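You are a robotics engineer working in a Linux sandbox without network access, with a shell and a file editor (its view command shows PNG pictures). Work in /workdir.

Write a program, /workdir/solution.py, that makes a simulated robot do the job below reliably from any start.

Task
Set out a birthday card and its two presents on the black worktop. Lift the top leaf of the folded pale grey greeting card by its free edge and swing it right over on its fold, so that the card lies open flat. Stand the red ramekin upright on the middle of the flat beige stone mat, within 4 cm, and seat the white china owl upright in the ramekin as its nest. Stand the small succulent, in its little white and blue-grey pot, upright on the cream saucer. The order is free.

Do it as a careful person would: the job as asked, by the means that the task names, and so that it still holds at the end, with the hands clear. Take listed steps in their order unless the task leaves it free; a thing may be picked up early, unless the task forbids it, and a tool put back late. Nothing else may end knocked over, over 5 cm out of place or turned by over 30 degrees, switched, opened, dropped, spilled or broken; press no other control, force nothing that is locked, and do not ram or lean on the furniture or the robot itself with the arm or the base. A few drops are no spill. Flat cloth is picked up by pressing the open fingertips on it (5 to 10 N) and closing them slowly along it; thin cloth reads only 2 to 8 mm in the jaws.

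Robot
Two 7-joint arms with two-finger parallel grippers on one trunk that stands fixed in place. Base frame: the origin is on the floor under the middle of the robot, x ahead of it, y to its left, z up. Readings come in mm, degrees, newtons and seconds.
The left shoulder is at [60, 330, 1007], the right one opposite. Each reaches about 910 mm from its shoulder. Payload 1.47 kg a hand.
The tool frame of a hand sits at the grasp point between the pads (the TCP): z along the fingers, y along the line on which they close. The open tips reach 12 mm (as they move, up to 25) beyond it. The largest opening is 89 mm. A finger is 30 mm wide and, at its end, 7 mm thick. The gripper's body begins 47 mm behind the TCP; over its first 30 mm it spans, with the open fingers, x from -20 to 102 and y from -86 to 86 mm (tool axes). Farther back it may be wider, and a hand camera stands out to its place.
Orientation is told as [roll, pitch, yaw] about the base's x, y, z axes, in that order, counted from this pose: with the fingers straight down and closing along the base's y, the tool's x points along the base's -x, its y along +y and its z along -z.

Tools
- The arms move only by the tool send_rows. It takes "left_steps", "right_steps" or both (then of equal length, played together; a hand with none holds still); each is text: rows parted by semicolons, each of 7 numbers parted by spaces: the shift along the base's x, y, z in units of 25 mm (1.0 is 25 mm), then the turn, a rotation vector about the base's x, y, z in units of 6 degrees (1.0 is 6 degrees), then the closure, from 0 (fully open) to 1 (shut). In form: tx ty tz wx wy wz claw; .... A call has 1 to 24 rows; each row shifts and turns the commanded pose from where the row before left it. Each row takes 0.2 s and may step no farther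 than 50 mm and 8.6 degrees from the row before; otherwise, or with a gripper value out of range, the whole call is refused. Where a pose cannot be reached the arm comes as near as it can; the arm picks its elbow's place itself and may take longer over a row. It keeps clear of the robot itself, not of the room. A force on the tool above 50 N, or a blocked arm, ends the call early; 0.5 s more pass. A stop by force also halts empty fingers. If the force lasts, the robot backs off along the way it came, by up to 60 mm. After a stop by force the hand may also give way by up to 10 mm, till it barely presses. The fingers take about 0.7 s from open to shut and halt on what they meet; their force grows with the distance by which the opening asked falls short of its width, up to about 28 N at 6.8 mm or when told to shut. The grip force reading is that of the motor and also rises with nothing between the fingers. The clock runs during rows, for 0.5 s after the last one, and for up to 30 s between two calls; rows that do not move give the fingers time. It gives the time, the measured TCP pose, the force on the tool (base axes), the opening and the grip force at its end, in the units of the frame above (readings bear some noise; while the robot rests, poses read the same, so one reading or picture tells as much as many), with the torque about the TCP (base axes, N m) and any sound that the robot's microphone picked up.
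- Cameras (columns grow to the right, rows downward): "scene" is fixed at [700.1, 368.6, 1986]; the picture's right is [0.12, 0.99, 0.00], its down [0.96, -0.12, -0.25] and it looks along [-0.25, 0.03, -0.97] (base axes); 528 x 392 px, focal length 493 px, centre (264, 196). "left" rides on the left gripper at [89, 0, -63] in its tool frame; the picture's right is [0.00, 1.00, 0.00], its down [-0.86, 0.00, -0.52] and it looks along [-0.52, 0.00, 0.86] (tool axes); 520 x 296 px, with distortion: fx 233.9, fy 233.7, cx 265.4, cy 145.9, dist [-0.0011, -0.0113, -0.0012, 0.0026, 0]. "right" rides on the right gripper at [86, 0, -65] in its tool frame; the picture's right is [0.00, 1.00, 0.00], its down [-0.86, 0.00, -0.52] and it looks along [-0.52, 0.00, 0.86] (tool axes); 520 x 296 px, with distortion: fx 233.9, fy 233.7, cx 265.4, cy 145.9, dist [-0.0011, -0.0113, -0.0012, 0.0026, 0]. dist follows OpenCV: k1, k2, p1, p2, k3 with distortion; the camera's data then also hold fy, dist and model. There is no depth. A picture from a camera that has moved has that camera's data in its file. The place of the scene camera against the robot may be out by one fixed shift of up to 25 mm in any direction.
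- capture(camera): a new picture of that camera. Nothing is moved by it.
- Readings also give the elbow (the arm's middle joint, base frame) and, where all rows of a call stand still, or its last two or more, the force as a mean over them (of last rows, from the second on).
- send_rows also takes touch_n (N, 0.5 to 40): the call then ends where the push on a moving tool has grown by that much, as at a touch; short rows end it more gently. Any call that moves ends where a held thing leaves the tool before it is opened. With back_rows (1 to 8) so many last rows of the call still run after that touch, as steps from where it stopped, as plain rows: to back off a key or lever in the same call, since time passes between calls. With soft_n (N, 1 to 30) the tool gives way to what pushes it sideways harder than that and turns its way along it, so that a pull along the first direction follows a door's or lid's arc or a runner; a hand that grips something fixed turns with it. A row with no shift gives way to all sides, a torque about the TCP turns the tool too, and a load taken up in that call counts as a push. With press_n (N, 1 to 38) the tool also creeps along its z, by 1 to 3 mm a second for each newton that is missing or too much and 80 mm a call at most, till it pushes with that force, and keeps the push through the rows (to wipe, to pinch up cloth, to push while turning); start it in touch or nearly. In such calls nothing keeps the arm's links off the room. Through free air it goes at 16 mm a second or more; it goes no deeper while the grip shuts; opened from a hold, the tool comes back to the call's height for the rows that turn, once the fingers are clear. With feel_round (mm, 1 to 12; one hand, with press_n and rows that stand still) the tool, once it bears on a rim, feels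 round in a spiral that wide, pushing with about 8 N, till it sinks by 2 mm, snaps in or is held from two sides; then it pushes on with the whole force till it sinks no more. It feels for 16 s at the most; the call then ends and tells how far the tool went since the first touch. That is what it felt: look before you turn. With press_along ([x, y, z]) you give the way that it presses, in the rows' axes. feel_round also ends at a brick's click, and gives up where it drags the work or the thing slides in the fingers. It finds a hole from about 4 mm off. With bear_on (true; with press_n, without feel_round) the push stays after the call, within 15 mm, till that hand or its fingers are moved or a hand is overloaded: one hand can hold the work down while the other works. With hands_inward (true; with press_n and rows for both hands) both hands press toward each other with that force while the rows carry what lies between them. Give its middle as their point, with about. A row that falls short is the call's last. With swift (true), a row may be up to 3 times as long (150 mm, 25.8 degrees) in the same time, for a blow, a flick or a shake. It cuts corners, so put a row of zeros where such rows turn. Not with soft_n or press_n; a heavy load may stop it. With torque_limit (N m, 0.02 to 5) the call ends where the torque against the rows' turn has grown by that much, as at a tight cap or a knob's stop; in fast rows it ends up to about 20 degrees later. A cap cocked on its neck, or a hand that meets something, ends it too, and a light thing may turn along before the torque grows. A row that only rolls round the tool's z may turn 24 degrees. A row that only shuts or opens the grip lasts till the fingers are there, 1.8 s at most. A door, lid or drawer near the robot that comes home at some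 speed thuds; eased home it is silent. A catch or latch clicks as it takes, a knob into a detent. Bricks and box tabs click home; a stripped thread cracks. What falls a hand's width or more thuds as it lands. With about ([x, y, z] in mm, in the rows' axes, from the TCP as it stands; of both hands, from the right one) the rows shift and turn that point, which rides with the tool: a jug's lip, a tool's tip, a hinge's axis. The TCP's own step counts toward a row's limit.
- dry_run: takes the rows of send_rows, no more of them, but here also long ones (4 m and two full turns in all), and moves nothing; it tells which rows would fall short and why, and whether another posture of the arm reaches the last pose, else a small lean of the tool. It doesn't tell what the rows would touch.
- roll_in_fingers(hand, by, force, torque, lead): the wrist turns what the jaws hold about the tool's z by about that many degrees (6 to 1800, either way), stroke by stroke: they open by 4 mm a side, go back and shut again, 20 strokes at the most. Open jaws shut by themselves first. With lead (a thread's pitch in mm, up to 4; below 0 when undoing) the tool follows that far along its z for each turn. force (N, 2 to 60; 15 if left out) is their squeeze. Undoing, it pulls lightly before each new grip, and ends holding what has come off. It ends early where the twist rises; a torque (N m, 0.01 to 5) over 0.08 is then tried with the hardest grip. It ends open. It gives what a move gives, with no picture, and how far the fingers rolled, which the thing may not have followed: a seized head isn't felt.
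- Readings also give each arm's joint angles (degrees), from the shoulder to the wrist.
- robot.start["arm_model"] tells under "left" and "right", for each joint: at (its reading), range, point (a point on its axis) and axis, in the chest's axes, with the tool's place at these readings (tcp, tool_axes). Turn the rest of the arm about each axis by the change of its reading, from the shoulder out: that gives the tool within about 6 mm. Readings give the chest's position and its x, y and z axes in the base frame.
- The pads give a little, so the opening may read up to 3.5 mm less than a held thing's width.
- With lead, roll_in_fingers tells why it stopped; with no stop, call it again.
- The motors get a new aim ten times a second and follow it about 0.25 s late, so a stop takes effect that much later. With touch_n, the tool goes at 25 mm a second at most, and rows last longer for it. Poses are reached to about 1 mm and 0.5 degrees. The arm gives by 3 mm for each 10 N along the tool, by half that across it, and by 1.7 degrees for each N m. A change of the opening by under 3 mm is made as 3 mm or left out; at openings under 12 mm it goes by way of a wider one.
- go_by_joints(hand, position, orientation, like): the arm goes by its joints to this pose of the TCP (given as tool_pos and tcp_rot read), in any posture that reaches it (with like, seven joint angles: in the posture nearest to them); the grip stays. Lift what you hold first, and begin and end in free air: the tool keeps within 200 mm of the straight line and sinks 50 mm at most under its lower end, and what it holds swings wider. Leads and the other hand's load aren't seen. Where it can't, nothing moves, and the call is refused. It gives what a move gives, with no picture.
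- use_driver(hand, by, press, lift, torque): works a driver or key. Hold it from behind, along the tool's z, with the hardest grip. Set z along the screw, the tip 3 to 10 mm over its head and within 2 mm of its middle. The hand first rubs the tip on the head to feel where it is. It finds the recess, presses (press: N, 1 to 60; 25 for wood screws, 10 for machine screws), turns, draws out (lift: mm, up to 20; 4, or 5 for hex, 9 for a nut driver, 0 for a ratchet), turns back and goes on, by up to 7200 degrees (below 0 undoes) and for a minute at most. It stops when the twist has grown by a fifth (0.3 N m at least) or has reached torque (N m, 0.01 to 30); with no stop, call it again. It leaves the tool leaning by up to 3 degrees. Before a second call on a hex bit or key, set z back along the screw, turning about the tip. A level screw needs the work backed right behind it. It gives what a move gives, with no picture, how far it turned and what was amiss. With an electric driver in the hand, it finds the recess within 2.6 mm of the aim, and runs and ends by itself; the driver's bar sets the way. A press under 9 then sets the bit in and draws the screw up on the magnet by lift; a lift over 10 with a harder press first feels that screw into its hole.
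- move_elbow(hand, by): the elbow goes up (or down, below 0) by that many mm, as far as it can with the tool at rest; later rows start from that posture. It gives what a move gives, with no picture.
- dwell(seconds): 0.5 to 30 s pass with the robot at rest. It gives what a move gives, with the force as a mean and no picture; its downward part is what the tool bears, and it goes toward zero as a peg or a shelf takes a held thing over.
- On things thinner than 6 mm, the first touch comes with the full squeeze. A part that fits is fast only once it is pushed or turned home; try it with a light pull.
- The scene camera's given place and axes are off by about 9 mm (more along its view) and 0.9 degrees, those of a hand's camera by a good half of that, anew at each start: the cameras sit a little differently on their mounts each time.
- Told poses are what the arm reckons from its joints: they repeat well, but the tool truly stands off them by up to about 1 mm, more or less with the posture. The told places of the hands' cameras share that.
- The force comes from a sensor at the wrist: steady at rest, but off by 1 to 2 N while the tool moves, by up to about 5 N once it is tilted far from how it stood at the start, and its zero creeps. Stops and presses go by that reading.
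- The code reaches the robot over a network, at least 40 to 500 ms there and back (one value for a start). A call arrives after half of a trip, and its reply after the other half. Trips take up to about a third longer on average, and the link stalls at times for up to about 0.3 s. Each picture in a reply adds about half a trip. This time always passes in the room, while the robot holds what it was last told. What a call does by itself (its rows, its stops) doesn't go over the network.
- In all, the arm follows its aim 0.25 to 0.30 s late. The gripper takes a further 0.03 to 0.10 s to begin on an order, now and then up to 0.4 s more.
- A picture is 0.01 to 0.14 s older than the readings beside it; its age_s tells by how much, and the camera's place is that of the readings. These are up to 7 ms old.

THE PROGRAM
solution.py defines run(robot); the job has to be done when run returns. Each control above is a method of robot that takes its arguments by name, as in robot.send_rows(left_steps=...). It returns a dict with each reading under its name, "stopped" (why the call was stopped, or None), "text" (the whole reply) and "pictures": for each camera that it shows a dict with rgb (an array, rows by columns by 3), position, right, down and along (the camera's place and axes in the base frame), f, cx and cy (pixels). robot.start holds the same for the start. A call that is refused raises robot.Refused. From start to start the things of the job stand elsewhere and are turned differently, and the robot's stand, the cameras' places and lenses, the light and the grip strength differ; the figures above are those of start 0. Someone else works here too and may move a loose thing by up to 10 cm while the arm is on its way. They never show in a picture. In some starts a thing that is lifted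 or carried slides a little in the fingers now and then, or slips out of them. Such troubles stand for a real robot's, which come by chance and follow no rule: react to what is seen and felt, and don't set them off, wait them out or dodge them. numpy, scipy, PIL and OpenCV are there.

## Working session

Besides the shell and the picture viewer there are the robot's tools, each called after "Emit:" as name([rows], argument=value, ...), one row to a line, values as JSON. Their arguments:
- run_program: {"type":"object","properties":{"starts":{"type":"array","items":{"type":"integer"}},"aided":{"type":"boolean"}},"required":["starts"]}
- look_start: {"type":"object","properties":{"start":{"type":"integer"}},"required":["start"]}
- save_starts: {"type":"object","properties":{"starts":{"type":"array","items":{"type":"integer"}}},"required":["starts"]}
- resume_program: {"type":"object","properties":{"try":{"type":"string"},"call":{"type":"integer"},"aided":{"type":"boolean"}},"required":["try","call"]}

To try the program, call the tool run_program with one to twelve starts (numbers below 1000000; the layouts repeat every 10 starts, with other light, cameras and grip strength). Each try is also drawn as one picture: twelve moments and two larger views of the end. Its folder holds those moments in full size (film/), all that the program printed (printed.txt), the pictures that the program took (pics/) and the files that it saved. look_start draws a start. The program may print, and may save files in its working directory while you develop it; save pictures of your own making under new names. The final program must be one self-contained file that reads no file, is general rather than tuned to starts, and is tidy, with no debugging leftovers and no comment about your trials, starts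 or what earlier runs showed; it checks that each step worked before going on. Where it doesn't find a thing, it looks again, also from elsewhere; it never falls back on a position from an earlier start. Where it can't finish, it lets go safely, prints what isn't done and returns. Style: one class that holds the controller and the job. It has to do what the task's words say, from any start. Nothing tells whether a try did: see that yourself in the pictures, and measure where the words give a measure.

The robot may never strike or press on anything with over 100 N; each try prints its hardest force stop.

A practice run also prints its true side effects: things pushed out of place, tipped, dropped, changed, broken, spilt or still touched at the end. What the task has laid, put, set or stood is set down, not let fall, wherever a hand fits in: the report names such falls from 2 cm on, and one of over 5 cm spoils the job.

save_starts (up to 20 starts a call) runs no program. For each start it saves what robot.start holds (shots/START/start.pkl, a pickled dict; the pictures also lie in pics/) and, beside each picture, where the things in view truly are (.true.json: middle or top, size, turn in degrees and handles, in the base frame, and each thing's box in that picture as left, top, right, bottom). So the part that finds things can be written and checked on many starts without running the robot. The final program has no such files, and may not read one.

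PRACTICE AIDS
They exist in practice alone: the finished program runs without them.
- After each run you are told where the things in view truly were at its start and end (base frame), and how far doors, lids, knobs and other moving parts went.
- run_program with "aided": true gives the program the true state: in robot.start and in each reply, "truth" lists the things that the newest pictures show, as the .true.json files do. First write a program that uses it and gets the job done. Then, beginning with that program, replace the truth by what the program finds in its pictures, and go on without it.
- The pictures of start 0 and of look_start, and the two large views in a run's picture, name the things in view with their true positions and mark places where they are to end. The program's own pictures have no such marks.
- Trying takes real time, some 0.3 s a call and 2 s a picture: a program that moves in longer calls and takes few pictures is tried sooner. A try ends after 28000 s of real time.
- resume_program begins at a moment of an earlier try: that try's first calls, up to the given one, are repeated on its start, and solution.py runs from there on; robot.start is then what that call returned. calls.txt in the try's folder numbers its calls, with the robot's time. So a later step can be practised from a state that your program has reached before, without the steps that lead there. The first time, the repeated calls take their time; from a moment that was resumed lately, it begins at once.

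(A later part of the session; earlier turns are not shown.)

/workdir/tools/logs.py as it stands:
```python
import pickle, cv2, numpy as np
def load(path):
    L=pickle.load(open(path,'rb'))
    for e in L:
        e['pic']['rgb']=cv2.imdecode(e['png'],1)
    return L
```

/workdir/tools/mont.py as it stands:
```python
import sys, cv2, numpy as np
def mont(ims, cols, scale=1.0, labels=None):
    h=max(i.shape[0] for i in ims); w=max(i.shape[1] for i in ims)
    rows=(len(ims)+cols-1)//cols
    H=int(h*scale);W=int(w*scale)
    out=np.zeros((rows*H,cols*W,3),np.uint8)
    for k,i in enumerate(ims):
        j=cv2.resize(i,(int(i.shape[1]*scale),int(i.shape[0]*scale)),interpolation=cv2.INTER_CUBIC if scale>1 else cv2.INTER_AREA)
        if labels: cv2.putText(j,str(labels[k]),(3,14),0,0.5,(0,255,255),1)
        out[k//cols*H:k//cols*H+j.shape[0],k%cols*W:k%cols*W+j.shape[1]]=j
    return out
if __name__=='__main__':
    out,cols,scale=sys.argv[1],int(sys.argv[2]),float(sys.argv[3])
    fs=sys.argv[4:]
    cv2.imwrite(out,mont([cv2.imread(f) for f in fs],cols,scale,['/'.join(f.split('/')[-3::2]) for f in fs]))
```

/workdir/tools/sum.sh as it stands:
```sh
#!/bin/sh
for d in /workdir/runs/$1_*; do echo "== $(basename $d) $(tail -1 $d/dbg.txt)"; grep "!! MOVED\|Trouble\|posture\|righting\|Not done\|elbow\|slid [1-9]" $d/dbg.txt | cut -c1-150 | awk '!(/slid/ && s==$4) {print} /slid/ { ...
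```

Emit:
run_program(starts=[100,101,102,103,104,105,106,107,108,109,114,119], aided=true)

```text
start 100: the program ran to its end; ended at 257 s after 166 calls; force stops 0; side effects: none; picture: runs/025_start100/film.png
truly, at the start (base frame, mm): greeting card back leaf middle [400.0, 195.0, 951.0], turned to 31.9 degrees (shut 0.0, open 180.0); ramekin middle [405.0, 435.0, 933.0], turned 44.0 degrees; stone plant mat middle [540.0, 748.0, 914.0], turned 1.0 degrees; white china owl middle [672.0, 416.0, 958.0], turned -82.0 degrees; ramekin top [405.0, 435.0, 918.0], turned 44.0 degrees; small succulent middle [560.0, 390.0, 956.0], turned -124.0 degrees; saucer top [682.0, 184.0, 916.0], turned 166.0 degrees; greeting card middle [400.0, 207.0, 910.0], turned 0.0 degrees; front left hob knob middle [360.0, -205.0, 862.0], turned to 0.0 degrees (shut 0.0, open -270.0)
truly, at the end (base frame, mm): greeting card back leaf middle [408.0, 58.0, 910.0], turned to 180.0 degrees (shut 0.0, open 180.0); ramekin middle [537.0, 748.0, 941.0], turned 56.0 degrees; stone plant mat middle [540.0, 748.0, 914.0], turned 1.0 degrees; white china owl middle [536.0, 747.0, 974.0], turned -59.0 degrees; ramekin top [537.0, 748.0, 926.0], turned 56.0 degrees; small succulent middle [682.0, 183.0, 963.0], turned -144.0 degrees; greeting card middle [401.0, 206.0, 910.0], turned 3.0 degrees; scone middle [688.0, -318.0, 985.0]; scone middle [743.0, -383.0, 1064.0]; scone middle [729.0, -346.0, 1024.0]; rear right hob knob middle [360.0, -345.0, 862.0], turned to 0.0 degrees (shut 0.0, open -270.0); rear left hob knob middle [360.0, -275.0, 862.0], turned to 0.0 degrees (shut 0.0, open -270.0); front right hob knob middle [360.0, -415.0, 862.0], turned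 to 0.0 degrees (shut 0.0, open -270.0); scone middle [728.0, -386.0, 985.0]; front left hob knob middle [360.0, -205.0, 862.0], turned to 0.0 degrees (shut 0.0, open -270.0); scone middle [732.0, -465.0, 985.0]
truly, parts that move: greeting card back leaf turns from 0 (shut) to 180 (open) degrees: 31.9 at the start, 31.9 to 180 on the way, 180 at the end; front left hob knob turns from 0 (shut) to -270 (open) degrees: 0 at the start, 0 to 0 on the way, 0 at the end; rear right hob knob turns from 0 (shut) to -270 (open) degrees: 0 at the start, 0 to 0 on the way, 0 at the end; rear left hob knob turns from 0 (shut) to -270 (open) degrees: 0 at the start, 0 to 0 on the way, 0 at the end; front right hob knob turns from 0 (shut) to -270 (open) degrees: 0 at the start, 0 to 0 on the way, 0 at the end; star lamp button slides from 0 (shut) to 4 (open) mm: -0 at the start, -0 to -0 on the way, -0 at the end; left unit top drawer slides from 0 (shut) to 420 (open) mm: 0 at the start, 0 to 0 on the way, 0 at the end; left unit middle drawer slides from 0 (shut) to 420 (open) mm: 0 at the start, 0 to 0 on the way, 0 at the end
All done.

start 101: the program ran to its end; ended at 312 s after 176 calls; force stops 0; side effects: none; picture: runs/025_start101/film.png
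truly, at the start (base frame, mm): greeting card back leaf middle [400.0, 145.0, 951.0], turned to 31.9 degrees (shut 0.0, open 180.0); ramekin middle [398.0, 358.0, 933.0], turned 103.0 degrees; stone plant mat middle [532.0, 660.0, 914.0], turned -159.0 degrees; white china owl middle [533.0, 457.0, 958.0], turned -88.0 degrees; ramekin top [398.0, 358.0, 918.0], turned 103.0 degrees; small succulent middle [544.0, 308.0, 956.0], turned -143.0 degrees; saucer top [617.0, -29.0, 916.0], turned 58.0 degrees; greeting card middle [400.0, 157.0, 910.0], turned 0.0 degrees; saucer middle [617.0, -29.0, 920.0], turned 58.0 degrees; front left hob knob middle [360.0, -255.0, 862.0], turned to 0.0 degrees (shut 0.0, open -270.0)
truly, at the end (base frame, mm): greeting card back leaf middle [408.0, 5.0, 910.0], turned to 180.0 degrees (shut 0.0, open 180.0); ramekin middle [530.0, 658.0, 941.0], turned 123.0 degrees; stone plant mat middle [532.0, 660.0, 914.0], turned -159.0 degrees; white china owl middle [529.0, 658.0, 974.0], turned -78.0 degrees; ramekin top [530.0, 658.0, 926.0], turned 123.0 degrees; small succulent middle [616.0, -25.0, 963.0], turned -174.0 degrees; saucer top [617.0, -29.0, 916.0], turned 58.0 degrees; scone middle [688.0, -368.0, 985.0]; greeting card middle [402.0, 153.0, 910.0], turned 2.0 degrees; scone middle [729.0, -396.0, 1024.0]; rear left hob knob middle [360.0, -325.0, 862.0], turned to 0.0 degrees (shut 0.0, open -270.0); scone middle [743.0, -433.0, 1064.0]; rear right hob knob middle [360.0, -395.0, 862.0], turned to 0.0 degrees (shut 0.0, open -270.0); front left hob knob middle [360.0, -255.0, 862.0], turned to 0.0 degrees (shut 0.0, open -270.0); front right hob knob middle [360.0, -465.0, 862.0], turned to 0.0 degrees (shut 0.0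, open -270.0); scone middle [728.0, -436.0, 985.0]
truly, parts that move: greeting card back leaf turns from 0 (shut) to 180 (open) degrees: 31.9 at the start, 31.9 to 180 on the way, 180 at the end; front left hob knob turns from 0 (shut) to -270 (open) degrees: 0 at the start, 0 to 0 on the way, 0 at the end; rear left hob knob turns from 0 (shut) to -270 (open) degrees: 0 at the start, 0 to 0 on the way, 0 at the end; rear right hob knob turns from 0 (shut) to -270 (open) degrees: 0 at the start, 0 to 0 on the way, 0 at the end; front right hob knob turns from 0 (shut) to -270 (open) degrees: 0 at the start, 0 to 0 on the way, 0 at the end; left unit top drawer slides from 0 (shut) to 420 (open) mm: 0 at the start, 0 to 0 on the way, 0 at the end; star lamp button slides from 0 (shut) to 4 (open) mm: -0 at the start, -0 to -0 on the way, -0 at the end; left unit middle drawer slides from 0 (shut) to 420 (open) mm: 0 at the start, 0 to 0 on the way, 0 at the end
All done.

start 102: the program ran to its end; ended at 392 s after 215 calls; force stops 0; side effects: none; picture: runs/025_start102/film.png
truly, at the start (base frame, mm): greeting card back leaf middle [400.0, 145.0, 951.0], turned to 31.9 degrees (shut 0.0, open 180.0); ramekin middle [476.0, 407.0, 933.0], turned -150.0 degrees; stone plant mat middle [552.0, 748.0, 914.0], turned 148.0 degrees; white china owl middle [613.0, 456.0, 958.0], turned -79.0 degrees; ramekin top [476.0, 407.0, 918.0], turned -150.0 degrees; small succulent middle [636.0, 343.0, 956.0], turned -139.0 degrees; saucer top [649.0, 63.0, 916.0], turned 18.0 degrees; greeting card middle [400.0, 157.0, 910.0], turned 0.0 degrees; saucer middle [649.0, 63.0, 920.0], turned 18.0 degrees; front left hob knob middle [360.0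, -255.0, 862.0], turned to 0.0 degrees (shut 0.0, open -270.0)
truly, at the end (base frame, mm): greeting card back leaf middle [400.0, 5.0, 910.0], turned to 180.0 degrees (shut 0.0, open 180.0); ramekin middle [554.0, 747.0, 941.0], turned -132.0 degrees; stone plant mat middle [552.0, 748.0, 914.0], turned 148.0 degrees; white china owl middle [551.0, 753.0, 974.0], turned -63.0 degrees; small succulent middle [650.0, 62.0, 963.0], turned -164.0 degrees; scone middle [688.0, -368.0, 985.0]; greeting card middle [401.0, 153.0, 910.0], turned 0.0 degrees; scone middle [729.0, -396.0, 1024.0]; rear left hob knob middle [360.0, -325.0, 862.0], turned to 0.0 degrees (shut 0.0, open -270.0); scone middle [743.0, -433.0, 1064.0]; rear right hob knob middle [360.0, -395.0, 862.0], turned to 0.0 degrees (shut 0.0, open -270.0); front left hob knob middle [360.0, -255.0, 862.0], turned to 0.0 degrees (shut 0.0, open -270.0); front right hob knob middle [360.0, -465.0, 862.0], turned to 0.0 degrees (shut 0.0, open -270.0); scone middle [728.0, -436.0, 985.0]; grey butter dish cover middle [765.0, -258.0, 1010.0], turned -88.0 degrees; scone middle [754.0, -474.0, 1024.0]
truly, parts that move: greeting card back leaf turns from 0 (shut) to 180 (open) degrees: 31.9 at the start, 31.9 to 180 on the way, 180 at the end; front left hob knob turns from 0 (shut) to -270 (open) degrees: 0 at the start, 0 to 0 on the way, 0 at the end; rear left hob knob turns from 0 (shut) to -270 (open) degrees: 0 at the start, 0 to 0 on the way, 0 at the end; rear right hob knob turns from 0 (shut) to -270 (open) degrees: 0 at the start, 0 to 0 on the way, 0 at the end; front right hob knob turns from 0 (shut) to -270 (open) degrees: 0 at the start, 0 to 0 on the way, 0 at the end; left unit top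 drawer slides from 0 (shut) to 420 (open) mm: 0 at the start, 0 to 0 on the way, 0 at the end; star lamp button slides from 0 (shut) to 4 (open) mm: -0 at the start, -0 to -0 on the way, -0 at the end; left unit middle drawer slides from 0 (shut) to 420 (open) mm: 0 at the start, 0 to 0 on the way, 0 at the end
Trouble: the owl is no longer where it was
Trouble: the owl slid in the fingers
All done.

start 103: the program ran to its end; ended at 321 s after 191 calls; force stops 0; side effects: none; picture: runs/025_start103/film.png
truly, at the start (base frame, mm): greeting card back leaf middle [350.0, 145.0, 951.0], turned to 31.9 degrees (shut 0.0, open 180.0); ramekin middle [326.0, 316.0, 933.0], turned 58.0 degrees; stone plant mat middle [464.0, 651.0, 914.0], turned 103.0 degrees; white china owl middle [631.0, 456.0, 958.0], turned -5.0 degrees; ramekin top [326.0, 316.0, 918.0], turned 58.0 degrees; small succulent middle [522.0, 316.0, 956.0], turned -113.0 degrees; saucer top [627.0, -34.0, 916.0], turned -95.0 degrees; rear left hob knob middle [310.0, -325.0, 862.0], turned to 0.0 degrees (shut 0.0, open -270.0); rear right hob knob middle [310.0, -395.0, 862.0], turned to 0.0 degrees (shut 0.0, open -270.0); front left hob knob middle [310.0, -255.0, 862.0], turned to 0.0 degrees (shut 0.0, open -270.0); greeting card middle [350.0, 157.0, 910.0], turned 0.0 degrees; front right hob knob middle [310.0, -465.0, 862.0], turned to 0.0 degrees (shut 0.0, open -270.0); scone middle [638.0, -368.0, 985.0]; scone middle [679.0, -396.0, 1024.0]; top left oven knob middle [310.0, -555.0, 862.0], turned to 0.0 degrees (shut 0.0, open 270.0); scone middle [693.0, -433.0, 1064.0]
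truly, at the end (base frame, mm): greeting card back leaf middle [345.0, 10.0, 910.0], turned to 180.0 degrees (shut 0.0, open 180.0); ramekin middle [463.0, 649.0, 941.0], turned 100.0 degrees; stone plant mat middle [464.0, 651.0, 914.0], turned 103.0 degrees; white china owl middle [462.0, 648.0, 974.0], turned 7.0 degrees; small succulent middle [625.0, -33.0, 963.0], turned -139.0 degrees; saucer top [627.0, -34.0, 916.0], turned -95.0 degrees; scone middle [638.0, -368.0, 985.0]; scone middle [679.0, -396.0, 1024.0]; scone middle [693.0, -433.0, 1064.0]; scone middle [678.0, -436.0, 985.0]; grey butter dish cover middle [715.0, -258.0, 1010.0], turned -88.0 degrees; greeting card middle [352.0, 158.0, 910.0], turned -3.0 degrees; scone middle [704.0, -474.0, 1024.0]; scone middle [718.0, -370.0, 985.0]; rear left hob knob middle [310.0, -325.0, 862.0], turned to 0.0 degrees (shut 0.0, open -270.0); grey butter dish middle [715.0, -258.0, 974.0], turned -88.0 degrees
truly, parts that move: greeting card back leaf turns from 0 (shut) to 180 (open) degrees: 31.9 at the start, 31.9 to 180 on the way, 180 at the end; rear left hob knob turns from 0 (shut) to -270 (open) degrees: 0 at the start, 0 to 0 on the way, 0 at the end; rear right hob knob turns from 0 (shut) to -270 (open) degrees: 0 at the start, 0 to 0 on the way, 0 at the end; front left hob knob turns from 0 (shut) to -270 (open) degrees: 0 at the start, 0 to 0 on the way, 0 at the end; front right hob knob turns from 0 (shut) to -270 (open) degrees: 0 at the start, 0 to 0 on the way, 0 at the end; top left oven knob turns from 0 (shut) to 270 (open) degrees: 0 at the start, 0 to 0 on the way, 0 at the end; left unit top drawer slides from 0 (shut) to 420 (open) mm: 0 at the start, 0 to 0 on the way, 0 at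 the end; star lamp button slides from 0 (shut) to 4 (open) mm: -0 at the start, -0 to -0 on the way, -0 at the end
Trouble: the ramekin is no longer where it was
All done.

start 104: the program ran to its end; ended at 330 s after 180 calls; force stops 0; side effects: none; picture: runs/025_start104/film.png
truly, at the start (base frame, mm): greeting card back leaf middle [400.0, 195.0, 951.0], turned to 31.9 degrees (shut 0.0, open 180.0); ramekin middle [454.0, 468.0, 933.0], turned 129.0 degrees; stone plant mat middle [570.0, 798.0, 914.0], turned 15.0 degrees; white china owl middle [644.0, 514.0, 958.0], turned 93.0 degrees; ramekin top [454.0, 468.0, 918.0], turned 129.0 degrees; small succulent middle [537.0, 212.0, 956.0], turned -53.0 degrees; saucer top [525.0, 13.0, 916.0], turned -11.0 degrees; greeting card middle [400.0, 207.0, 910.0], turned 0.0 degrees; saucer middle [525.0, 13.0, 920.0], turned -11.0 degrees; front left hob knob middle [360.0, -205.0, 862.0], turned to 0.0 degrees (shut 0.0, open -270.0); two-tone candle jar middle [777.0, 561.0, 965.0], turned -90.0 degrees; left unit top drawer middle [555.0, 242.0, 764.0], slid to 0.0 (shut 0.0, open 420.0); rear left hob knob middle [360.0, -275.0, 862.0], turned to 0.0 degrees (shut 0.0, open -270.0)
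truly, at the end (base frame, mm): greeting card back leaf middle [387.0, 58.0, 910.0], turned to 180.0 degrees (shut 0.0, open 180.0); ramekin middle [571.0, 796.0, 941.0], turned 130.0 degrees; stone plant mat middle [570.0, 798.0, 914.0], turned 15.0 degrees; white china owl middle [566.0, 795.0, 974.0], turned 103.0 degrees; small succulent middle [526.0, 16.0, 963.0], turned -74.0 degrees; greeting card middle [387.0, 207.0, 910.0], turned 0.0 degrees; scone middle [688.0, -318.0, 985.0]; scone middle [729.0, -346.0, 1024.0]; rear right hob knob middle [360.0, -345.0, 862.0], turned to 0.0 degrees (shut 0.0, open -270.0); rear left hob knob middle [360.0, -275.0, 862.0], turned to 0.0 degrees (shut 0.0, open -270.0); front right hob knob middle [360.0, -415.0, 862.0], turned to 0.0 degrees (shut 0.0, open -270.0); front left hob knob middle [360.0, -205.0, 862.0], turned to 0.0 degrees (shut 0.0, open -270.0); scone middle [754.0, -424.0, 1024.0]; scone middle [732.0, -465.0, 985.0]; top left oven knob middle [360.0, -505.0, 862.0], turned to 0.0 degrees (shut 0.0, open 270.0); scone middle [768.0, -320.0, 985.0]
truly, parts that move: greeting card back leaf turns from 0 (shut) to 180 (open) degrees: 31.9 at the start, 31.9 to 180 on the way, 180 at the end; front left hob knob turns from 0 (shut) to -270 (open) degrees: 0 at the start, 0 to 0 on the way, 0 at the end; left unit top drawer slides from 0 (shut) to 420 (open) mm: 0 at the start, 0 to 0 on the way, 0 at the end; rear left hob knob turns from 0 (shut) to -270 (open) degrees: 0 at the start, 0 to 0 on the way, 0 at the end; rear right hob knob turns from 0 (shut) to -270 (open) degrees: 0 at the start, 0 to 0 on the way, 0 at the end; front right hob knob turns from 0 (shut) to -270 (open) degrees: 0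 at the start, 0 to 0 on the way, 0 at the end; top left oven knob turns from 0 (shut) to 270 (open) degrees: 0 at the start, 0 to 0 on the way, 0 at the end; star lamp button slides from 0 (shut) to 4 (open) mm: -0 at the start, -0 to -0 on the way, -0 at the end
All done.

start 105: the program ran to its end; ended at 312 s after 190 calls; force stops 0; side effects: none; picture: runs/025_start105/film.png
truly, at the start (base frame, mm): greeting card back leaf middle [400.0, 245.0, 951.0], turned to 31.9 degrees (shut 0.0, open 180.0); ramekin middle [426.0, 489.0, 933.0], turned -63.0 degrees; stone plant mat middle [341.0, 723.0, 914.0], turned 77.0 degrees; white china owl middle [616.0, 523.0, 958.0], turned -104.0 degrees; ramekin top [426.0, 489.0, 918.0], turned -63.0 degrees; small succulent middle [669.0, 416.0, 956.0], turned -179.0 degrees; saucer top [657.0, 211.0, 916.0], turned -172.0 degrees; greeting card middle [400.0, 257.0, 910.0], turned 0.0 degrees; front left hob knob middle [360.0, -155.0, 862.0], turned to 0.0 degrees (shut 0.0, open -270.0); rear left hob knob middle [360.0, -225.0, 862.0], turned to 0.0 degrees (shut 0.0, open -270.0)
truly, at the end (base frame, mm): greeting card back leaf middle [400.0, 109.0, 910.0], turned to 180.0 degrees (shut 0.0, open 180.0); ramekin middle [340.0, 721.0, 941.0], turned -19.0 degrees; stone plant mat middle [341.0, 723.0, 914.0], turned 77.0 degrees; white china owl middle [339.0, 720.0, 974.0], turned -98.0 degrees; small succulent middle [656.0, 212.0, 963.0], turned 162.0 degrees; greeting card middle [402.0, 257.0, 910.0], turned -1.0 degrees; scone middle [743.0, -333.0, 1064.0]; scone middle [688.0, -268.0, 985.0]; scone middle [729.0, -296.0, 1024.0]; front right hob knob middle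 [360.0, -365.0, 862.0], turned to 0.0 degrees (shut 0.0, open -270.0); rear right hob knob middle [360.0, -295.0, 862.0], turned to 0.0 degrees (shut 0.0, open -270.0); scone middle [728.0, -336.0, 985.0]; rear left hob knob middle [360.0, -225.0, 862.0], turned to 0.0 degrees (shut 0.0, open -270.0); scone middle [754.0, -374.0, 1024.0]; top left oven knob middle [360.0, -455.0, 862.0], turned to 0.0 degrees (shut 0.0, open 270.0); scone middle [732.0, -415.0, 985.0]
truly, parts that move: greeting card back leaf turns from 0 (shut) to 180 (open) degrees: 31.9 at the start, 31.9 to 180 on the way, 180 at the end; front left hob knob turns from 0 (shut) to -270 (open) degrees: 0 at the start, 0 to 0 on the way, 0 at the end; rear left hob knob turns from 0 (shut) to -270 (open) degrees: 0 at the start, 0 to 0 on the way, 0 at the end; front right hob knob turns from 0 (shut) to -270 (open) degrees: 0 at the start, 0 to 0 on the way, 0 at the end; rear right hob knob turns from 0 (shut) to -270 (open) degrees: 0 at the start, 0 to 0 on the way, 0 at the end; top left oven knob turns from 0 (shut) to 270 (open) degrees: 0 at the start, 0 to 0 on the way, 0 at the end; star lamp button slides from 0 (shut) to 4 (open) mm: -0 at the start, -0 to -0 on the way, -0 at the end; left unit top drawer slides from 0 (shut) to 420 (open) mm: 0 at the start, 0 to 0 on the way, 0 at the end
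Trouble: the fingers touched something on their way round the ramekin
All done.

start 106: the program ran to its end; ended at 343 s after 184 calls; force stops 0; side effects: none; picture: runs/025_start106/film.png
truly, at the start (base frame, mm): greeting card back leaf middle [450.0, 195.0, 951.0], turned to 31.9 degrees (shut 0.0, open 180.0); ramekin middle [433.0, 464.0, 933.0], turned -164.0 degrees; stone plant mat middle [342.0, 651.0, 914.0], turned -159.0 degrees; white china owl middle [558.0, 452.0, 958.0], turned 159.0 degrees; ramekin top [433.0, 464.0, 918.0], turned -164.0 degrees; small succulent middle [704.0, 395.0, 956.0], turned 90.0 degrees; saucer top [661.0, 237.0, 916.0], turned 34.0 degrees; greeting card middle [450.0, 207.0, 910.0], turned 0.0 degrees; front left hob knob middle [410.0, -205.0, 862.0], turned to 0.0 degrees (shut 0.0, open -270.0)
truly, at the end (base frame, mm): greeting card back leaf middle [444.0, 59.0, 910.0], turned to 180.0 degrees (shut 0.0, open 180.0); ramekin middle [342.0, 649.0, 941.0], turned -159.0 degrees; stone plant mat middle [342.0, 651.0, 914.0], turned -159.0 degrees; white china owl middle [341.0, 649.0, 974.0], turned 170.0 degrees; small succulent middle [659.0, 238.0, 963.0], turned 83.0 degrees; saucer top [661.0, 237.0, 916.0], turned 34.0 degrees; greeting card middle [450.0, 207.0, 910.0], turned -2.0 degrees; rear right hob knob middle [410.0, -345.0, 862.0], turned to 0.0 degrees (shut 0.0, open -270.0); rear left hob knob middle [410.0, -275.0, 862.0], turned to 0.0 degrees (shut 0.0, open -270.0); front right hob knob middle [410.0, -415.0, 862.0], turned to 0.0 degrees (shut 0.0, open -270.0); front left hob knob middle [410.0, -205.0, 862.0], turned to 0.0 degrees (shut 0.0,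 open -270.0); scone middle [738.0, -318.0, 985.0]; saucer middle [661.0, 237.0, 920.0], turned 34.0 degrees; top left oven knob middle [410.0, -505.0, 862.0], turned to 0.0 degrees (shut 0.0, open 270.0); scone middle [779.0, -346.0, 1024.0]; scone middle [778.0, -386.0, 985.0]
truly, parts that move: greeting card back leaf turns from 0 (shut) to 180 (open) degrees: 31.9 at the start, 31.9 to 180 on the way, 180 at the end; front left hob knob turns from 0 (shut) to -270 (open) degrees: 0 at the start, 0 to 0 on the way, 0 at the end; rear right hob knob turns from 0 (shut) to -270 (open) degrees: 0 at the start, 0 to 0 on the way, 0 at the end; rear left hob knob turns from 0 (shut) to -270 (open) degrees: 0 at the start, 0 to 0 on the way, 0 at the end; front right hob knob turns from 0 (shut) to -270 (open) degrees: 0 at the start, 0 to 0 on the way, 0 at the end; top left oven knob turns from 0 (shut) to 270 (open) degrees: 0 at the start, 0 to 0 on the way, 0 at the end; left unit top drawer slides from 0 (shut) to 420 (open) mm: 0 at the start, 0 to 0 on the way, 0 at the end; star lamp button slides from 0 (shut) to 4 (open) mm: -0 at the start, -0 to -0 on the way, -0 at the end
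Trouble: the owl slid in the fingers
All done.

start 107: the program ran to its end; ended at 304 s after 170 calls; force stops 0; side effects: none; picture: runs/025_start107/film.png
truly, at the start (base frame, mm): greeting card back leaf middle [450.0, 145.0, 951.0], turned to 31.9 degrees (shut 0.0, open 180.0); ramekin middle [474.0, 419.0, 933.0], turned -47.0 degrees; stone plant mat middle [479.0, 677.0, 914.0], turned -150.0 degrees; white china owl middle [633.0, 412.0, 958.0], turned -78.0 degrees; ramekin top [474.0, 419.0, 918.0], turned -47.0 degrees; small succulent middle [720.0, 246.0, 956.0], turned -108.0 degrees; saucer top [643.0, 27.0, 916.0], turned 62.0 degrees; greeting card middle [450.0, 157.0, 910.0], turned 0.0 degrees; saucer middle [643.0, 27.0, 920.0], turned 62.0 degrees; front left hob knob middle [410.0, -255.0, 862.0], turned to 0.0 degrees (shut 0.0, open -270.0)
truly, at the end (base frame, mm): greeting card back leaf middle [457.0, -1.0, 910.0], turned to 180.0 degrees (shut 0.0, open 180.0); ramekin middle [480.0, 676.0, 941.0], turned -37.0 degrees; stone plant mat middle [479.0, 677.0, 914.0], turned -150.0 degrees; white china owl middle [481.0, 668.0, 974.0], turned -64.0 degrees; ramekin top [480.0, 676.0, 926.0], turned -37.0 degrees; small succulent middle [643.0, 28.0, 963.0], turned -134.0 degrees; rear left hob knob middle [410.0, -325.0, 862.0], turned to 0.0 degrees (shut 0.0, open -270.0); greeting card middle [452.0, 147.0, 910.0], turned 2.0 degrees; rear right hob knob middle [410.0, -395.0, 862.0], turned to 0.0 degrees (shut 0.0, open -270.0); front left hob knob middle [410.0, -255.0, 862.0], turned to 0.0 degrees (shut 0.0, open -270.0); front right hob knob middle [410.0, -465.0, 862.0], turned to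 0.0 degrees (shut 0.0, open -270.0); scone middle [738.0, -368.0, 985.0]; scone middle [779.0, -396.0, 1024.0]; scone middle [793.0, -433.0, 1064.0]; top left oven knob middle [410.0, -555.0, 862.0], turned to 0.0 degrees (shut 0.0, open 270.0); grey butter dish cover middle [815.0, -258.0, 1010.0], turned -88.0 degrees
truly, parts that move: greeting card back leaf turns from 0 (shut) to 180 (open) degrees: 31.9 at the start, 31.3 to 180 on the way, 180 at the end; front left hob knob turns from 0 (shut) to -270 (open) degrees: 0 at the start, 0 to 0 on the way, 0 at the end; rear left hob knob turns from 0 (shut) to -270 (open) degrees: 0 at the start, 0 to 0 on the way, 0 at the end; rear right hob knob turns from 0 (shut) to -270 (open) degrees: 0 at the start, 0 to 0 on the way, 0 at the end; front right hob knob turns from 0 (shut) to -270 (open) degrees: 0 at the start, 0 to 0 on the way, 0 at the end; top left oven knob turns from 0 (shut) to 270 (open) degrees: 0 at the start, 0 to 0 on the way, 0 at the end; left unit top drawer slides from 0 (shut) to 420 (open) mm: 0 at the start, 0 to 0 on the way, 0 at the end; star lamp button slides from 0 (shut) to 4 (open) mm: -0 at the start, -0 to -0 on the way, -0 at the end
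All done.

start 108: the program ran to its end; ended at 353 s after 170 calls; force stops 0; side effects: none; picture: runs/025_start108/film.png
truly, at the start (base frame, mm): greeting card back leaf middle [400.0, 195.0, 951.0], turned to 31.9 degrees (shut 0.0, open 180.0); ramekin middle [365.0, 375.0, 933.0], turned 75.0 degrees; stone plant mat middle [604.0, 716.0, 914.0], turned -110.0 degrees; white china owl middle [673.0, 504.0, 958.0], turned -85.0 degrees; ramekin top [365.0, 375.0, 918.0], turned 75.0 degrees; small succulent middle [568.0, 341.0, 956.0], turned 21.0 degrees; saucer top [675.0, 107.0, 916.0], turned 39.0 degrees; greeting card middle [400.0, 207.0, 910.0], turned 0.0 degrees; front left hob knob middle [360.0, -205.0, 862.0], turned to 0.0 degrees (shut 0.0, open -270.0)
truly, at the end (base frame, mm): greeting card back leaf middle [399.0, 57.0, 910.0], turned to 180.0 degrees (shut 0.0, open 180.0); ramekin middle [602.0, 714.0, 941.0], turned 78.0 degrees; stone plant mat middle [604.0, 716.0, 914.0], turned -110.0 degrees; white china owl middle [600.0, 715.0, 974.0], turned -75.0 degrees; small succulent middle [674.0, 107.0, 963.0], turned 0.0 degrees; greeting card middle [405.0, 205.0, 910.0], turned -2.0 degrees; scone middle [688.0, -318.0, 985.0]; scone middle [743.0, -383.0, 1064.0]; scone middle [729.0, -346.0, 1024.0]; rear right hob knob middle [360.0, -345.0, 862.0], turned to 0.0 degrees (shut 0.0, open -270.0); rear left hob knob middle [360.0, -275.0, 862.0], turned to 0.0 degrees (shut 0.0, open -270.0); front right hob knob middle [360.0, -415.0, 862.0], turned to 0.0 degrees (shut 0.0, open -270.0); scone middle [728.0, -386.0, 985.0]; front left hob knob middle [360.0, -205.0, 862.0], turned to 0.0 degrees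 (shut 0.0, open -270.0); scone middle [754.0, -424.0, 1024.0]; scone middle [732.0, -465.0, 985.0]
truly, parts that move: greeting card back leaf turns from 0 (shut) to 180 (open) degrees: 31.9 at the start, 31.9 to 180 on the way, 180 at the end; front left hob knob turns from 0 (shut) to -270 (open) degrees: 0 at the start, 0 to 0 on the way, 0 at the end; rear right hob knob turns from 0 (shut) to -270 (open) degrees: 0 at the start, 0 to 0 on the way, 0 at the end; rear left hob knob turns from 0 (shut) to -270 (open) degrees: 0 at the start, 0 to 0 on the way, 0 at the end; front right hob knob turns from 0 (shut) to -270 (open) degrees: 0 at the start, 0 to 0 on the way, 0 at the end; left unit top drawer slides from 0 (shut) to 420 (open) mm: 0 at the start, 0 to 0 on the way, 0 at the end; star lamp button slides from 0 (shut) to 4 (open) mm: -0 at the start, -0 to -0 on the way, -0 at the end; left unit middle drawer slides from 0 (shut) to 420 (open) mm: 0 at the start, 0 to 0 on the way, 0 at the end
All done.

start 109: the program ran to its end; ended at 258 s after 170 calls; force stops 0; side effects: none; picture: runs/025_start109/film.png
truly, at the start (base frame, mm): greeting card back leaf middle [400.0, 195.0, 951.0], turned to 31.9 degrees (shut 0.0, open 180.0); ramekin middle [355.0, 439.0, 933.0], turned -84.0 degrees; stone plant mat middle [294.0, 657.0, 914.0], turned -134.0 degrees; white china owl middle [613.0, 461.0, 958.0], turned 170.0 degrees; ramekin top [355.0, 439.0, 918.0], turned -84.0 degrees; small succulent middle [572.0, 194.0, 956.0], turned -89.0 degrees; saucer top [533.0, 12.0, 916.0], turned -98.0 degrees; greeting card middle [400.0, 207.0, 910.0], turned 0.0 degrees; saucer middle [533.0, 12.0, 920.0], turned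 -98.0 degrees; front left hob knob middle [360.0, -205.0, 862.0], turned to 0.0 degrees (shut 0.0, open -270.0); rear left hob knob middle [360.0, -275.0, 862.0], turned to 0.0 degrees (shut 0.0, open -270.0); two-tone candle jar middle [777.0, 561.0, 965.0], turned -90.0 degrees
truly, at the end (base frame, mm): greeting card back leaf middle [400.0, 55.0, 910.0], turned to 180.0 degrees (shut 0.0, open 180.0); ramekin middle [294.0, 656.0, 941.0], turned -80.0 degrees; stone plant mat middle [294.0, 657.0, 914.0], turned -134.0 degrees; white china owl middle [293.0, 656.0, 974.0], turned -179.0 degrees; small succulent middle [533.0, 12.0, 963.0], turned -108.0 degrees; saucer top [533.0, 12.0, 916.0], turned -98.0 degrees; greeting card middle [404.0, 203.0, 910.0], turned -2.0 degrees; scone middle [688.0, -318.0, 985.0]; scone middle [743.0, -383.0, 1064.0]; scone middle [729.0, -346.0, 1024.0]; rear right hob knob middle [360.0, -345.0, 862.0], turned to 0.0 degrees (shut 0.0, open -270.0); rear left hob knob middle [360.0, -275.0, 862.0], turned to 0.0 degrees (shut 0.0, open -270.0); front right hob knob middle [360.0, -415.0, 862.0], turned to 0.0 degrees (shut 0.0, open -270.0); scone middle [728.0, -386.0, 985.0]; front left hob knob middle [360.0, -205.0, 862.0], turned to 0.0 degrees (shut 0.0, open -270.0); scone middle [732.0, -464.0, 985.0]
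truly, parts that move: greeting card back leaf turns from 0 (shut) to 180 (open) degrees: 31.9 at the start, 31.9 to 180 on the way, 180 at the end; front left hob knob turns from 0 (shut) to -270 (open) degrees: 0 at the start, 0 to 0 on the way, 0 at the end; rear left hob knob turns from 0 (shut) to -270 (open) degrees: 0 at the start, 0 to 0 on the way, 0 at the end; rear right hob knob turns from 0 (shut) to -270 (open) degrees: 0 at the start, 0 to 0 on the way, 0 at the end; front right hob knob turns from 0 (shut) to -270 (open) degrees: 0 at the start, 0 to 0 on the way, 0 at the end; top left oven knob turns from 0 (shut) to 270 (open) degrees: 0 at the start, 0 to 0 on the way, 0 at the end; left unit top drawer slides from 0 (shut) to 420 (open) mm: 0 at the start, 0 to 0 on the way, 0 at the end; left unit middle drawer slides from 0 (shut) to 420 (open) mm: 0 at the start, 0 to 0 on the way, 0 at the end
All done.

start 114: the program ran to its end; ended at 291 s after 180 calls; force stops 0; side effects: none; picture: runs/025_start114/film.png
truly, at the start (base frame, mm): greeting card back leaf middle [400.0, 195.0, 951.0], turned to 31.9 degrees (shut 0.0, open 180.0); ramekin middle [454.0, 468.0, 933.0], turned 129.0 degrees; stone plant mat middle [570.0, 798.0, 914.0], turned 15.0 degrees; white china owl middle [644.0, 514.0, 958.0], turned 93.0 degrees; ramekin top [454.0, 468.0, 918.0], turned 129.0 degrees; small succulent middle [537.0, 212.0, 956.0], turned -53.0 degrees; saucer top [525.0, 13.0, 916.0], turned -11.0 degrees; saucer middle [525.0, 13.0, 920.0], turned -11.0 degrees; greeting card middle [400.0, 207.0, 910.0], turned 0.0 degrees; front left hob knob middle [360.0, -205.0, 862.0], turned to 0.0 degrees (shut 0.0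, open -270.0); rear left hob knob middle [360.0, -275.0, 862.0], turned to 0.0 degrees (shut 0.0, open -270.0); two-tone candle jar middle [777.0, 561.0, 965.0], turned -90.0 degrees
truly, at the end (base frame, mm): greeting card back leaf middle [393.0, 58.0, 910.0], turned to 180.0 degrees (shut 0.0, open 180.0); ramekin middle [572.0, 796.0, 941.0], turned 128.0 degrees; stone plant mat middle [570.0, 798.0, 914.0], turned 15.0 degrees; white china owl middle [569.0, 796.0, 974.0], turned 103.0 degrees; small succulent middle [524.0, 12.0, 963.0], turned -74.0 degrees; greeting card middle [392.0, 206.0, 910.0], turned 0.0 degrees; scone middle [688.0, -318.0, 985.0]; scone middle [743.0, -383.0, 1064.0]; scone middle [729.0, -346.0, 1024.0]; rear right hob knob middle [360.0, -345.0, 862.0], turned to 0.0 degrees (shut 0.0, open -270.0); rear left hob knob middle [360.0, -275.0, 862.0], turned to 0.0 degrees (shut 0.0, open -270.0); front right hob knob middle [360.0, -415.0, 862.0], turned to 0.0 degrees (shut 0.0, open -270.0); scone middle [728.0, -386.0, 985.0]; front left hob knob middle [360.0, -205.0, 862.0], turned to 0.0 degrees (shut 0.0, open -270.0); scone middle [754.0, -424.0, 1024.0]; scone middle [732.0, -464.0, 985.0]
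truly, parts that move: greeting card back leaf turns from 0 (shut) to 180 (open) degrees: 31.9 at the start, 31.9 to 180 on the way, 180 at the end; front left hob knob turns from 0 (shut) to -270 (open) degrees: 0 at the start, 0 to 0 on the way, 0 at the end; rear left hob knob turns from 0 (shut) to -270 (open) degrees: 0 at the start, 0 to 0 on the way, 0 at the end; rear right hob knob turns from 0 (shut) to -270 (open) degrees: 0 at the start, 0 to 0 on the way, 0 at the end; front right hob knob turns from 0 (shut) to -270 (open) degrees: 0 at the start, 0 to 0 on the way, 0 at the end; left unit top drawer slides from 0 (shut) to 420 (open) mm: 0 at the start, 0 to 0 on the way, 0 at the end; star lamp button slides from 0 (shut) to 4 (open) mm: -0 at the start, -0 to -0 on the way, -0 at the end; left unit middle drawer slides from 0 (shut) to 420 (open) mm: 0 at the start, 0 to 0 on the way, 0 at the end
All done.

start 119: the program ran to its end; ended at 274 s after 181 calls; force stops 0; side effects: none; picture: runs/025_start119/film.png
truly, at the start (base frame, mm): greeting card back leaf middle [400.0, 195.0, 951.0], turned to 31.9 degrees (shut 0.0, open 180.0); ramekin middle [355.0, 439.0, 933.0], turned -84.0 degrees; stone plant mat middle [294.0, 657.0, 914.0], turned -134.0 degrees; white china owl middle [613.0, 461.0, 958.0], turned 170.0 degrees; ramekin top [355.0, 439.0, 918.0], turned -84.0 degrees; small succulent middle [572.0, 194.0, 956.0], turned -89.0 degrees; saucer top [533.0, 12.0, 916.0], turned -98.0 degrees; saucer middle [533.0, 12.0, 920.0], turned -98.0 degrees; greeting card middle [400.0, 207.0, 910.0], turned 0.0 degrees; front left hob knob middle [360.0, -205.0, 862.0], turned to 0.0 degrees (shut 0.0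, open -270.0); rear left hob knob middle [360.0, -275.0, 862.0], turned to 0.0 degrees (shut 0.0, open -270.0)
truly, at the end (base frame, mm): greeting card back leaf middle [397.0, 59.0, 910.0], turned to 180.0 degrees (shut 0.0, open 180.0); ramekin middle [294.0, 655.0, 941.0], turned -80.0 degrees; stone plant mat middle [294.0, 657.0, 914.0], turned -134.0 degrees; white china owl middle [293.0, 656.0, 974.0], turned -178.0 degrees; small succulent middle [533.0, 14.0, 963.0], turned -108.0 degrees; saucer top [533.0, 12.0, 916.0], turned -98.0 degrees; greeting card middle [399.0, 207.0, 910.0], turned -1.0 degrees; scone middle [688.0, -318.0, 985.0]; scone middle [743.0, -383.0, 1064.0]; scone middle [729.0, -346.0, 1024.0]; rear right hob knob middle [360.0, -345.0, 862.0], turned to 0.0 degrees (shut 0.0, open -270.0); rear left hob knob middle [360.0, -275.0, 862.0], turned to 0.0 degrees (shut 0.0, open -270.0); front right hob knob middle [360.0, -415.0, 862.0], turned to 0.0 degrees (shut 0.0, open -270.0); scone middle [728.0, -386.0, 985.0]; front left hob knob middle [360.0, -205.0, 862.0], turned to 0.0 degrees (shut 0.0, open -270.0); scone middle [732.0, -464.0, 985.0]
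truly, parts that move: greeting card back leaf turns from 0 (shut) to 180 (open) degrees: 31.9 at the start, 31.9 to 180 on the way, 180 at the end; front left hob knob turns from 0 (shut) to -270 (open) degrees: 0 at the start, 0 to 0 on the way, 0 at the end; rear left hob knob turns from 0 (shut) to -270 (open) degrees: 0 at the start, 0 to 0 on the way, 0 at the end; rear right hob knob turns from 0 (shut) to -270 (open) degrees: 0 at the start, 0 to 0 on the way, 0 at the end; front right hob knob turns from 0 (shut) to -270 (open) degrees: 0 at the start, 0 to 0 on the way, 0 at the end; top left oven knob turns from 0 (shut) to 270 (open) degrees: 0 at the start, 0 to 0 on the way, 0 at the end; left unit top drawer slides from 0 (shut) to 420 (open) mm: 0 at the start, 0 to 0 on the way, 0 at the end
All done.
```

```bash
cd /workdir; sh tools/sum.sh 025 6; grep -c "BIG" runs/025_*/dbg.txt; grep -h "stop" runs/025_*/dbg.txt | wc -l
```

```text
== 025_start100 END t 257.4 pictures 67 cpu 42
== 025_start101 END t 312.1 pictures 71 cpu 41
    load succulent slid 6.0 h 33 err [ 1.4 -2.5  0.5] tilt 0 w 77.2 F [-0.1, 0.0, -2.7]
== 025_start102 END t 391.9 pictures 87 cpu 45
!! MOVED owl [613.0, 456.0, 958.0] -79.0 -> [549.0, 428.0, 958.0] -80.0 t 150.0 tcp [615.2, 455.1, 976.3]
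!! Trouble: the owl is no longer where it was
    load owl slid 25.5 h -1 err [ 2.6 -4.6 -2.4] tilt 6 w 55.5 F [-0.8, -2.1, 2.8]
!! Trouble: the owl slid in the fingers
    load owl slid 25.5 h -1 err [ 2.6 -4.6 -3.4] tilt 6 w 55.5 F [-0.8, -2.1, 2.8]
    load owl slid 28.5 h -2 err [ 2.7 -1.2 -1.6] tilt 1 w 55.9 F [-0.4, -0.2, 0.3]
== 025_start103 END t 321.4 pictures 77 cpu 44
!! MOVED ramekin [326.0, 316.0, 933.0] 58.0 -> [400.0, 334.0, 933.0] 60.0 t 91.1 tcp [306.8, 281.4, 949.9]
!! Trouble: the ramekin is no longer where it was
== 025_start104 END t 329.5 pictures 72 cpu 44
    load owl slid 6.0 h 20 err [ 5.5  0.2 -6.3] !! BIG tilt 1 w 55.6 F [0.3, -0.3, -1.5]
!! MOVED card [399.0, 209.0, 910.0] 1.0 -> [386.0, 209.0, 910.0] 0.0 t 269.5 tcp [393.4, 273.9, 931.6]
== 025_start105 END t 311.9 pictures 77 cpu 41
!! MOVED ramekin [426.0, 489.0, 933.0] -63.0 -> [377.0, 416.0, 933.0] -60.0 t 81.7 tcp [424.7, 449.2, 979.6]
!! Trouble: the fingers touched something on their way round the ramekin
== 025_start106 END t 342.5 pictures 73 cpu 40
    load owl slid 30.0 h -6 err [ 1.2 -0.2 -5.9] tilt 0 w 56.4 F [-0.3, 0.0, 0.5]
!! Trouble: the owl slid in the fingers
    load owl slid 30.0 h -6 err [ 1.2 -0.2 -5.9] tilt 0 w 56.4 F [-0.3, 0.0, 0.5]
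== 025_start107 END t 303.9 pictures 68 cpu 40
!! MOVED card [448.0, 154.0, 924.0] 1.0 -> [449.0, 147.0, 910.0] 2.0 t 246.5 tcp [451.1, 162.6, 1035.9]
== 025_start108 END t 352.6 pictures 68 cpu 40
== 025_start109 END t 258.3 pictures 68 cpu 40
== 025_start114 END t 290.7 pictures 72 cpu 39
!! MOVED card [401.0, 207.0, 910.0] 0.0 -> [391.0, 206.0, 910.0] 0.0 t 239.2 tcp [397.5, 272.6, 931.9]
== 025_start119 END t 274.1 pictures 72 cpu 40
runs/025_start100/dbg.txt:4
runs/025_start101/dbg.txt:3
runs/025_start102/dbg.txt:4
runs/025_start103/dbg.txt:11
runs/025_start104/dbg.txt:12
runs/025_start105/dbg.txt:1
runs/025_start106/dbg.txt:2
runs/025_start107/dbg.txt:2
runs/025_start108/dbg.txt:1
runs/025_start109/dbg.txt:3
runs/025_start114/dbg.txt:6
runs/025_start119/dbg.txt:1
54
```

```bash
cd /workdir; grep -h "!! MOVED" runs/0{13,14,22,24,25}*/dbg.txt | awk '{print $3}' | sort | uniq -c; grep -h "Trouble" runs/0{14,22,24,25}*/dbg.txt | cut -c1-90 | sort | uniq -c | sort -rn | head -20; awk 'length>120 {print FILENAME": "FNR": "length}' dev/main.py; grep -h "BIG" runs/025_start10[34]/dbg.txt | cut -c1-110 | head -24
```

```text
     16 card
      6 owl
     10 ramekin
     25 !! Trouble: the left hand fell short
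     15 !! Trouble: the owl can't be found
     12 !! Trouble: the ramekin is no longer where it was
     11 !! Trouble: the card can't be found
      9 !! Trouble: the owl is no longer where it was
      8 !! Trouble: the views of the ramekin don't agree
      8 !! Trouble: the owl didn't come to stand on the ramekin
      8 !! Trouble: the fingers touched something on their way round the ramekin
      4 !! Trouble: the ramekin doesn't show from all sides
      4 !! Trouble: the owl slid in the fingers
      2 !! Trouble: the fingers touched something on their way round the owl
      1 !! Trouble: the right hand missed the card's edge
      1 !! Trouble: the fingers touched something on their way round the succulent
      1 !! Trouble: stopped in row 8 (left hand): the held thing left the tool; the commanded pose
dev/main.py: 288: 123
dev/main.py: 312: 124
dev/main.py: 415: 131
dev/main.py: 537: 131
dev/main.py: 582: 123
dev/main.py: 598: 123
dev/main.py: 702: 126
    cand ramekin [([318.0, 313.0], 0.68), ([767.0, 514.0], 0.18), ([791.0, 520.0], 0.17)] err [-8.2 -3.   0. ]
    cand ramekin [([808.0, 502.0], 0.2), ([543.0, 292.0], 0.19), ([778.0, 502.0], 0.16)] err [481.9 186.4   0.
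    cand ramekin [([318.0, 313.0], 0.68), ([320.0, 319.0], 0.53), ([808.0, 502.0], 0.2)] err [-8.2 -3.   0. ] 
    spot ramekin seen 0.69 0.69 err [-6.6  0.6  0. ] !! BIG  0.0s
    spot ramekin no 0.0 0.03 err [-74.1 -17.9   0. ] !! BIG  0.1s
    spot saucer seen 0.52 0.72 err [-5.1 17.2  0. ] !! BIG !! JUMP 0.0s
    spot saucer seen 0.36 0.7 err [-5.7 15.7  0. ] !! BIG  0.1s
    spot saucer seen 0.24 0.54 err [-5.7 15.7  0. ] !! BIG  0.1s
    spot saucer seen 0.14 0.31 err [-5.7 15.7  0. ] !! BIG  0.1s
    spot saucer seen 0.67 0.67 err [-6.1  0.9  0. ] !! BIG  0.0s
    spot saucer seen 0.68 0.68 err [-6.4  0.9  0. ] !! BIG  0.0s
    cand ramekin [([453.0, 462.0], 0.55), ([453.0, 462.0], 0.55), ([559.0, 194.0], 0.19)] err [-1.2 -6.5  0. ]
    cand ramekin [([455.0, 460.0], 0.5), ([587.0, 802.0], 0.15), ([618.0, 292.0], 0.14)] err [ 0.6 -7.6  0. ] 
    cand ramekin [([457.0, 461.0], 0.56), ([457.0, 461.0], 0.56), ([580.0, 811.0], 0.15)] err [ 3.2 -7.2  0. ]
    cand ramekin [([457.0, 461.0], 0.56), ([453.0, 462.0], 0.55), ([455.0, 460.0], 0.5)] err [ 3.2 -7.2  0. ] 
    spot ramekin seen 0.55 0.55 err [-0.1 -6.1  0. ] !! BIG  0.0s
    load owl slid 6.0 h 20 err [ 5.5  0.2 -6.3] !! BIG tilt 1 w 55.6 F [0.3, -0.3, -1.5]
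    load owl slid 6.0 h 72 err [ 6.  -0.2 -6.1] !! BIG tilt 0 w 55.6 F [-0.4, -0.4, -1.6]
    load owl slid 6.0 h 72 err [ 6.1  0.1 -6.1] !! BIG tilt 0 w 55.6 F [-0.1, -0.4, -2.0]
    lower owl -6.2 err [ 5.9  0.2 -6.2] !! BIG F [0.3, -0.2, 0.1] w 55.6 tilt 0
    spot owl seen 0.47 0.47 err [11.9  3.1  0. ] !! BIG  0.2s
    spot owl seen 0.49 0.49 err [10.  5.  0.] !! BIG  0.4s
    spot mat seen 0.66 0.66 err [-6.1 -5.1  0. ] !! BIG  0.3s
```

```bash
cd /workdir; sed -n '/^grasp owl/,/^grasp succ/p' runs/025_start104/dbg.txt | grep -v "spot \(mat\|saucer\|card\|succ\)" | cut -c1-120 | head -40; python3 tools/show.py runs/025_start104 $(sed -n '/^grasp owl/,/^grasp succ/p' runs/025_start104/dbg.txt | grep -o '^#[0-9]*' | tr -d '#' | head -9)
```

```text
grasp owl (20, 0) [  0.8 128.2  -7.6] [23.3 39.   2.3]
#32 t=139.4 confirm<pick<put<attempt [ 610.5  518.5 1074.3] j3 -12.0
    spot owl seen 0.44 0.44 err [ 0.8 -1.5  0. ]  0.2s
#33 t=145.2 confirm<grasp<pick<put [644.6 512.6 976.4] j3 -10.7
    spot owl seen 0.39 0.39 err [5.6 1.1 0. ]  0.2s
#34 t=149.0 watch_load<watch_load<carry<put [644.2 513.2 999.6] j3 -11.2
    load owl slid 0 h 23 err [ 5.5 -1.5 -0.3] tilt 1 w 55.6 F [-0.3, 0.1, -1.2]
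#35 t=151.4 watch_load<watch_load<carry<put [615.9 593.2 999.9] j3 -14.3
    load owl slid 0 h 23 err [ 4.6 -0.1 -0. ] tilt 1 w 55.6 F [0.0, 0.0, -1.5]
    spot ramekin no 0.0 0.0 err [-0.2 -1.2  0. ]  0.1s
#36 t=154.1 watch_load<watch_load<carry<put [ 579.9  681.2 1002.6] j3 -17.4
    load owl slid 6.0 h 20 err [ 5.5  0.2 -6.3] !! BIG tilt 1 w 55.6 F [0.3, -0.3, -1.5]
    spot ramekin seen 0.55 0.63 err [-0.6 -1.6  0. ]  0.0s
#37 t=157.1 watch_load<watch_load<carry<put [ 566.4  744.9 1054.8] j3 -19.4
    load owl slid 6.0 h 72 err [ 6.  -0.2 -6.1] !! BIG tilt 0 w 55.6 F [-0.4, -0.4, -1.6]
    spot ramekin seen 0.72 0.72 err [ 0.7 -2.2  0. ]  0.0s
#38 t=159.8 watch_load<watch_load<carry<put [ 567.7  794.  1054.8] j3 -19.5
    load owl slid 6.0 h 72 err [ 6.1  0.1 -6.1] !! BIG tilt 0 w 55.6 F [-0.1, -0.4, -2.0]
    spot ramekin seen 0.66 0.66 err [ 0.5 -1.2  0. ]  0.0s
    stop stopped in row 20 (left hand): the force [567.3, 794.1, 992.7] [0.3, -0.2, 0.1] [0.05, -0.04, 0.01]
    lower owl -6.2 err [ 5.9  0.2 -6.2] !! BIG F [0.3, -0.2, 0.1] w 55.6 tilt 0
#39 t=170.6 view<inspect<find<put [ 506.8  768.6 1143.5] j3 -26.7
    spot owl seen 0.47 0.47 err [11.9  3.1  0. ] !! BIG  0.2s
#40 t=175.2 survey<overview<overview<attempt [ 353.8  255.9 1285.7] j3 8.6
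#41 t=177.5 survey<overview<overview<attempt [ 340.8  443.6 1287.4] j3 -7.1
#42 t=180.4 survey<overview<overview<attempt [ 220.8  586.9 1287.2] j3 -20.3
    spot ramekin seen 0.39 0.52 err [ 0.7 -1.2  0. ]  0.4s
    spot owl seen 0.47 0.47 err [ 3.1 -0.5  0. ]  0.4s
#43 t=187.6 view<inspect<find<put [ 508.1   34.7 1102.8] j3 48.6
#44 t=192.7 view<inspect<find<put [ 514.3  225.4 1140.1] j3 3.7
grasp succulent (0, 0) [  3.9 136.  -39.1] [  5.9  73.1 -59.4]
```

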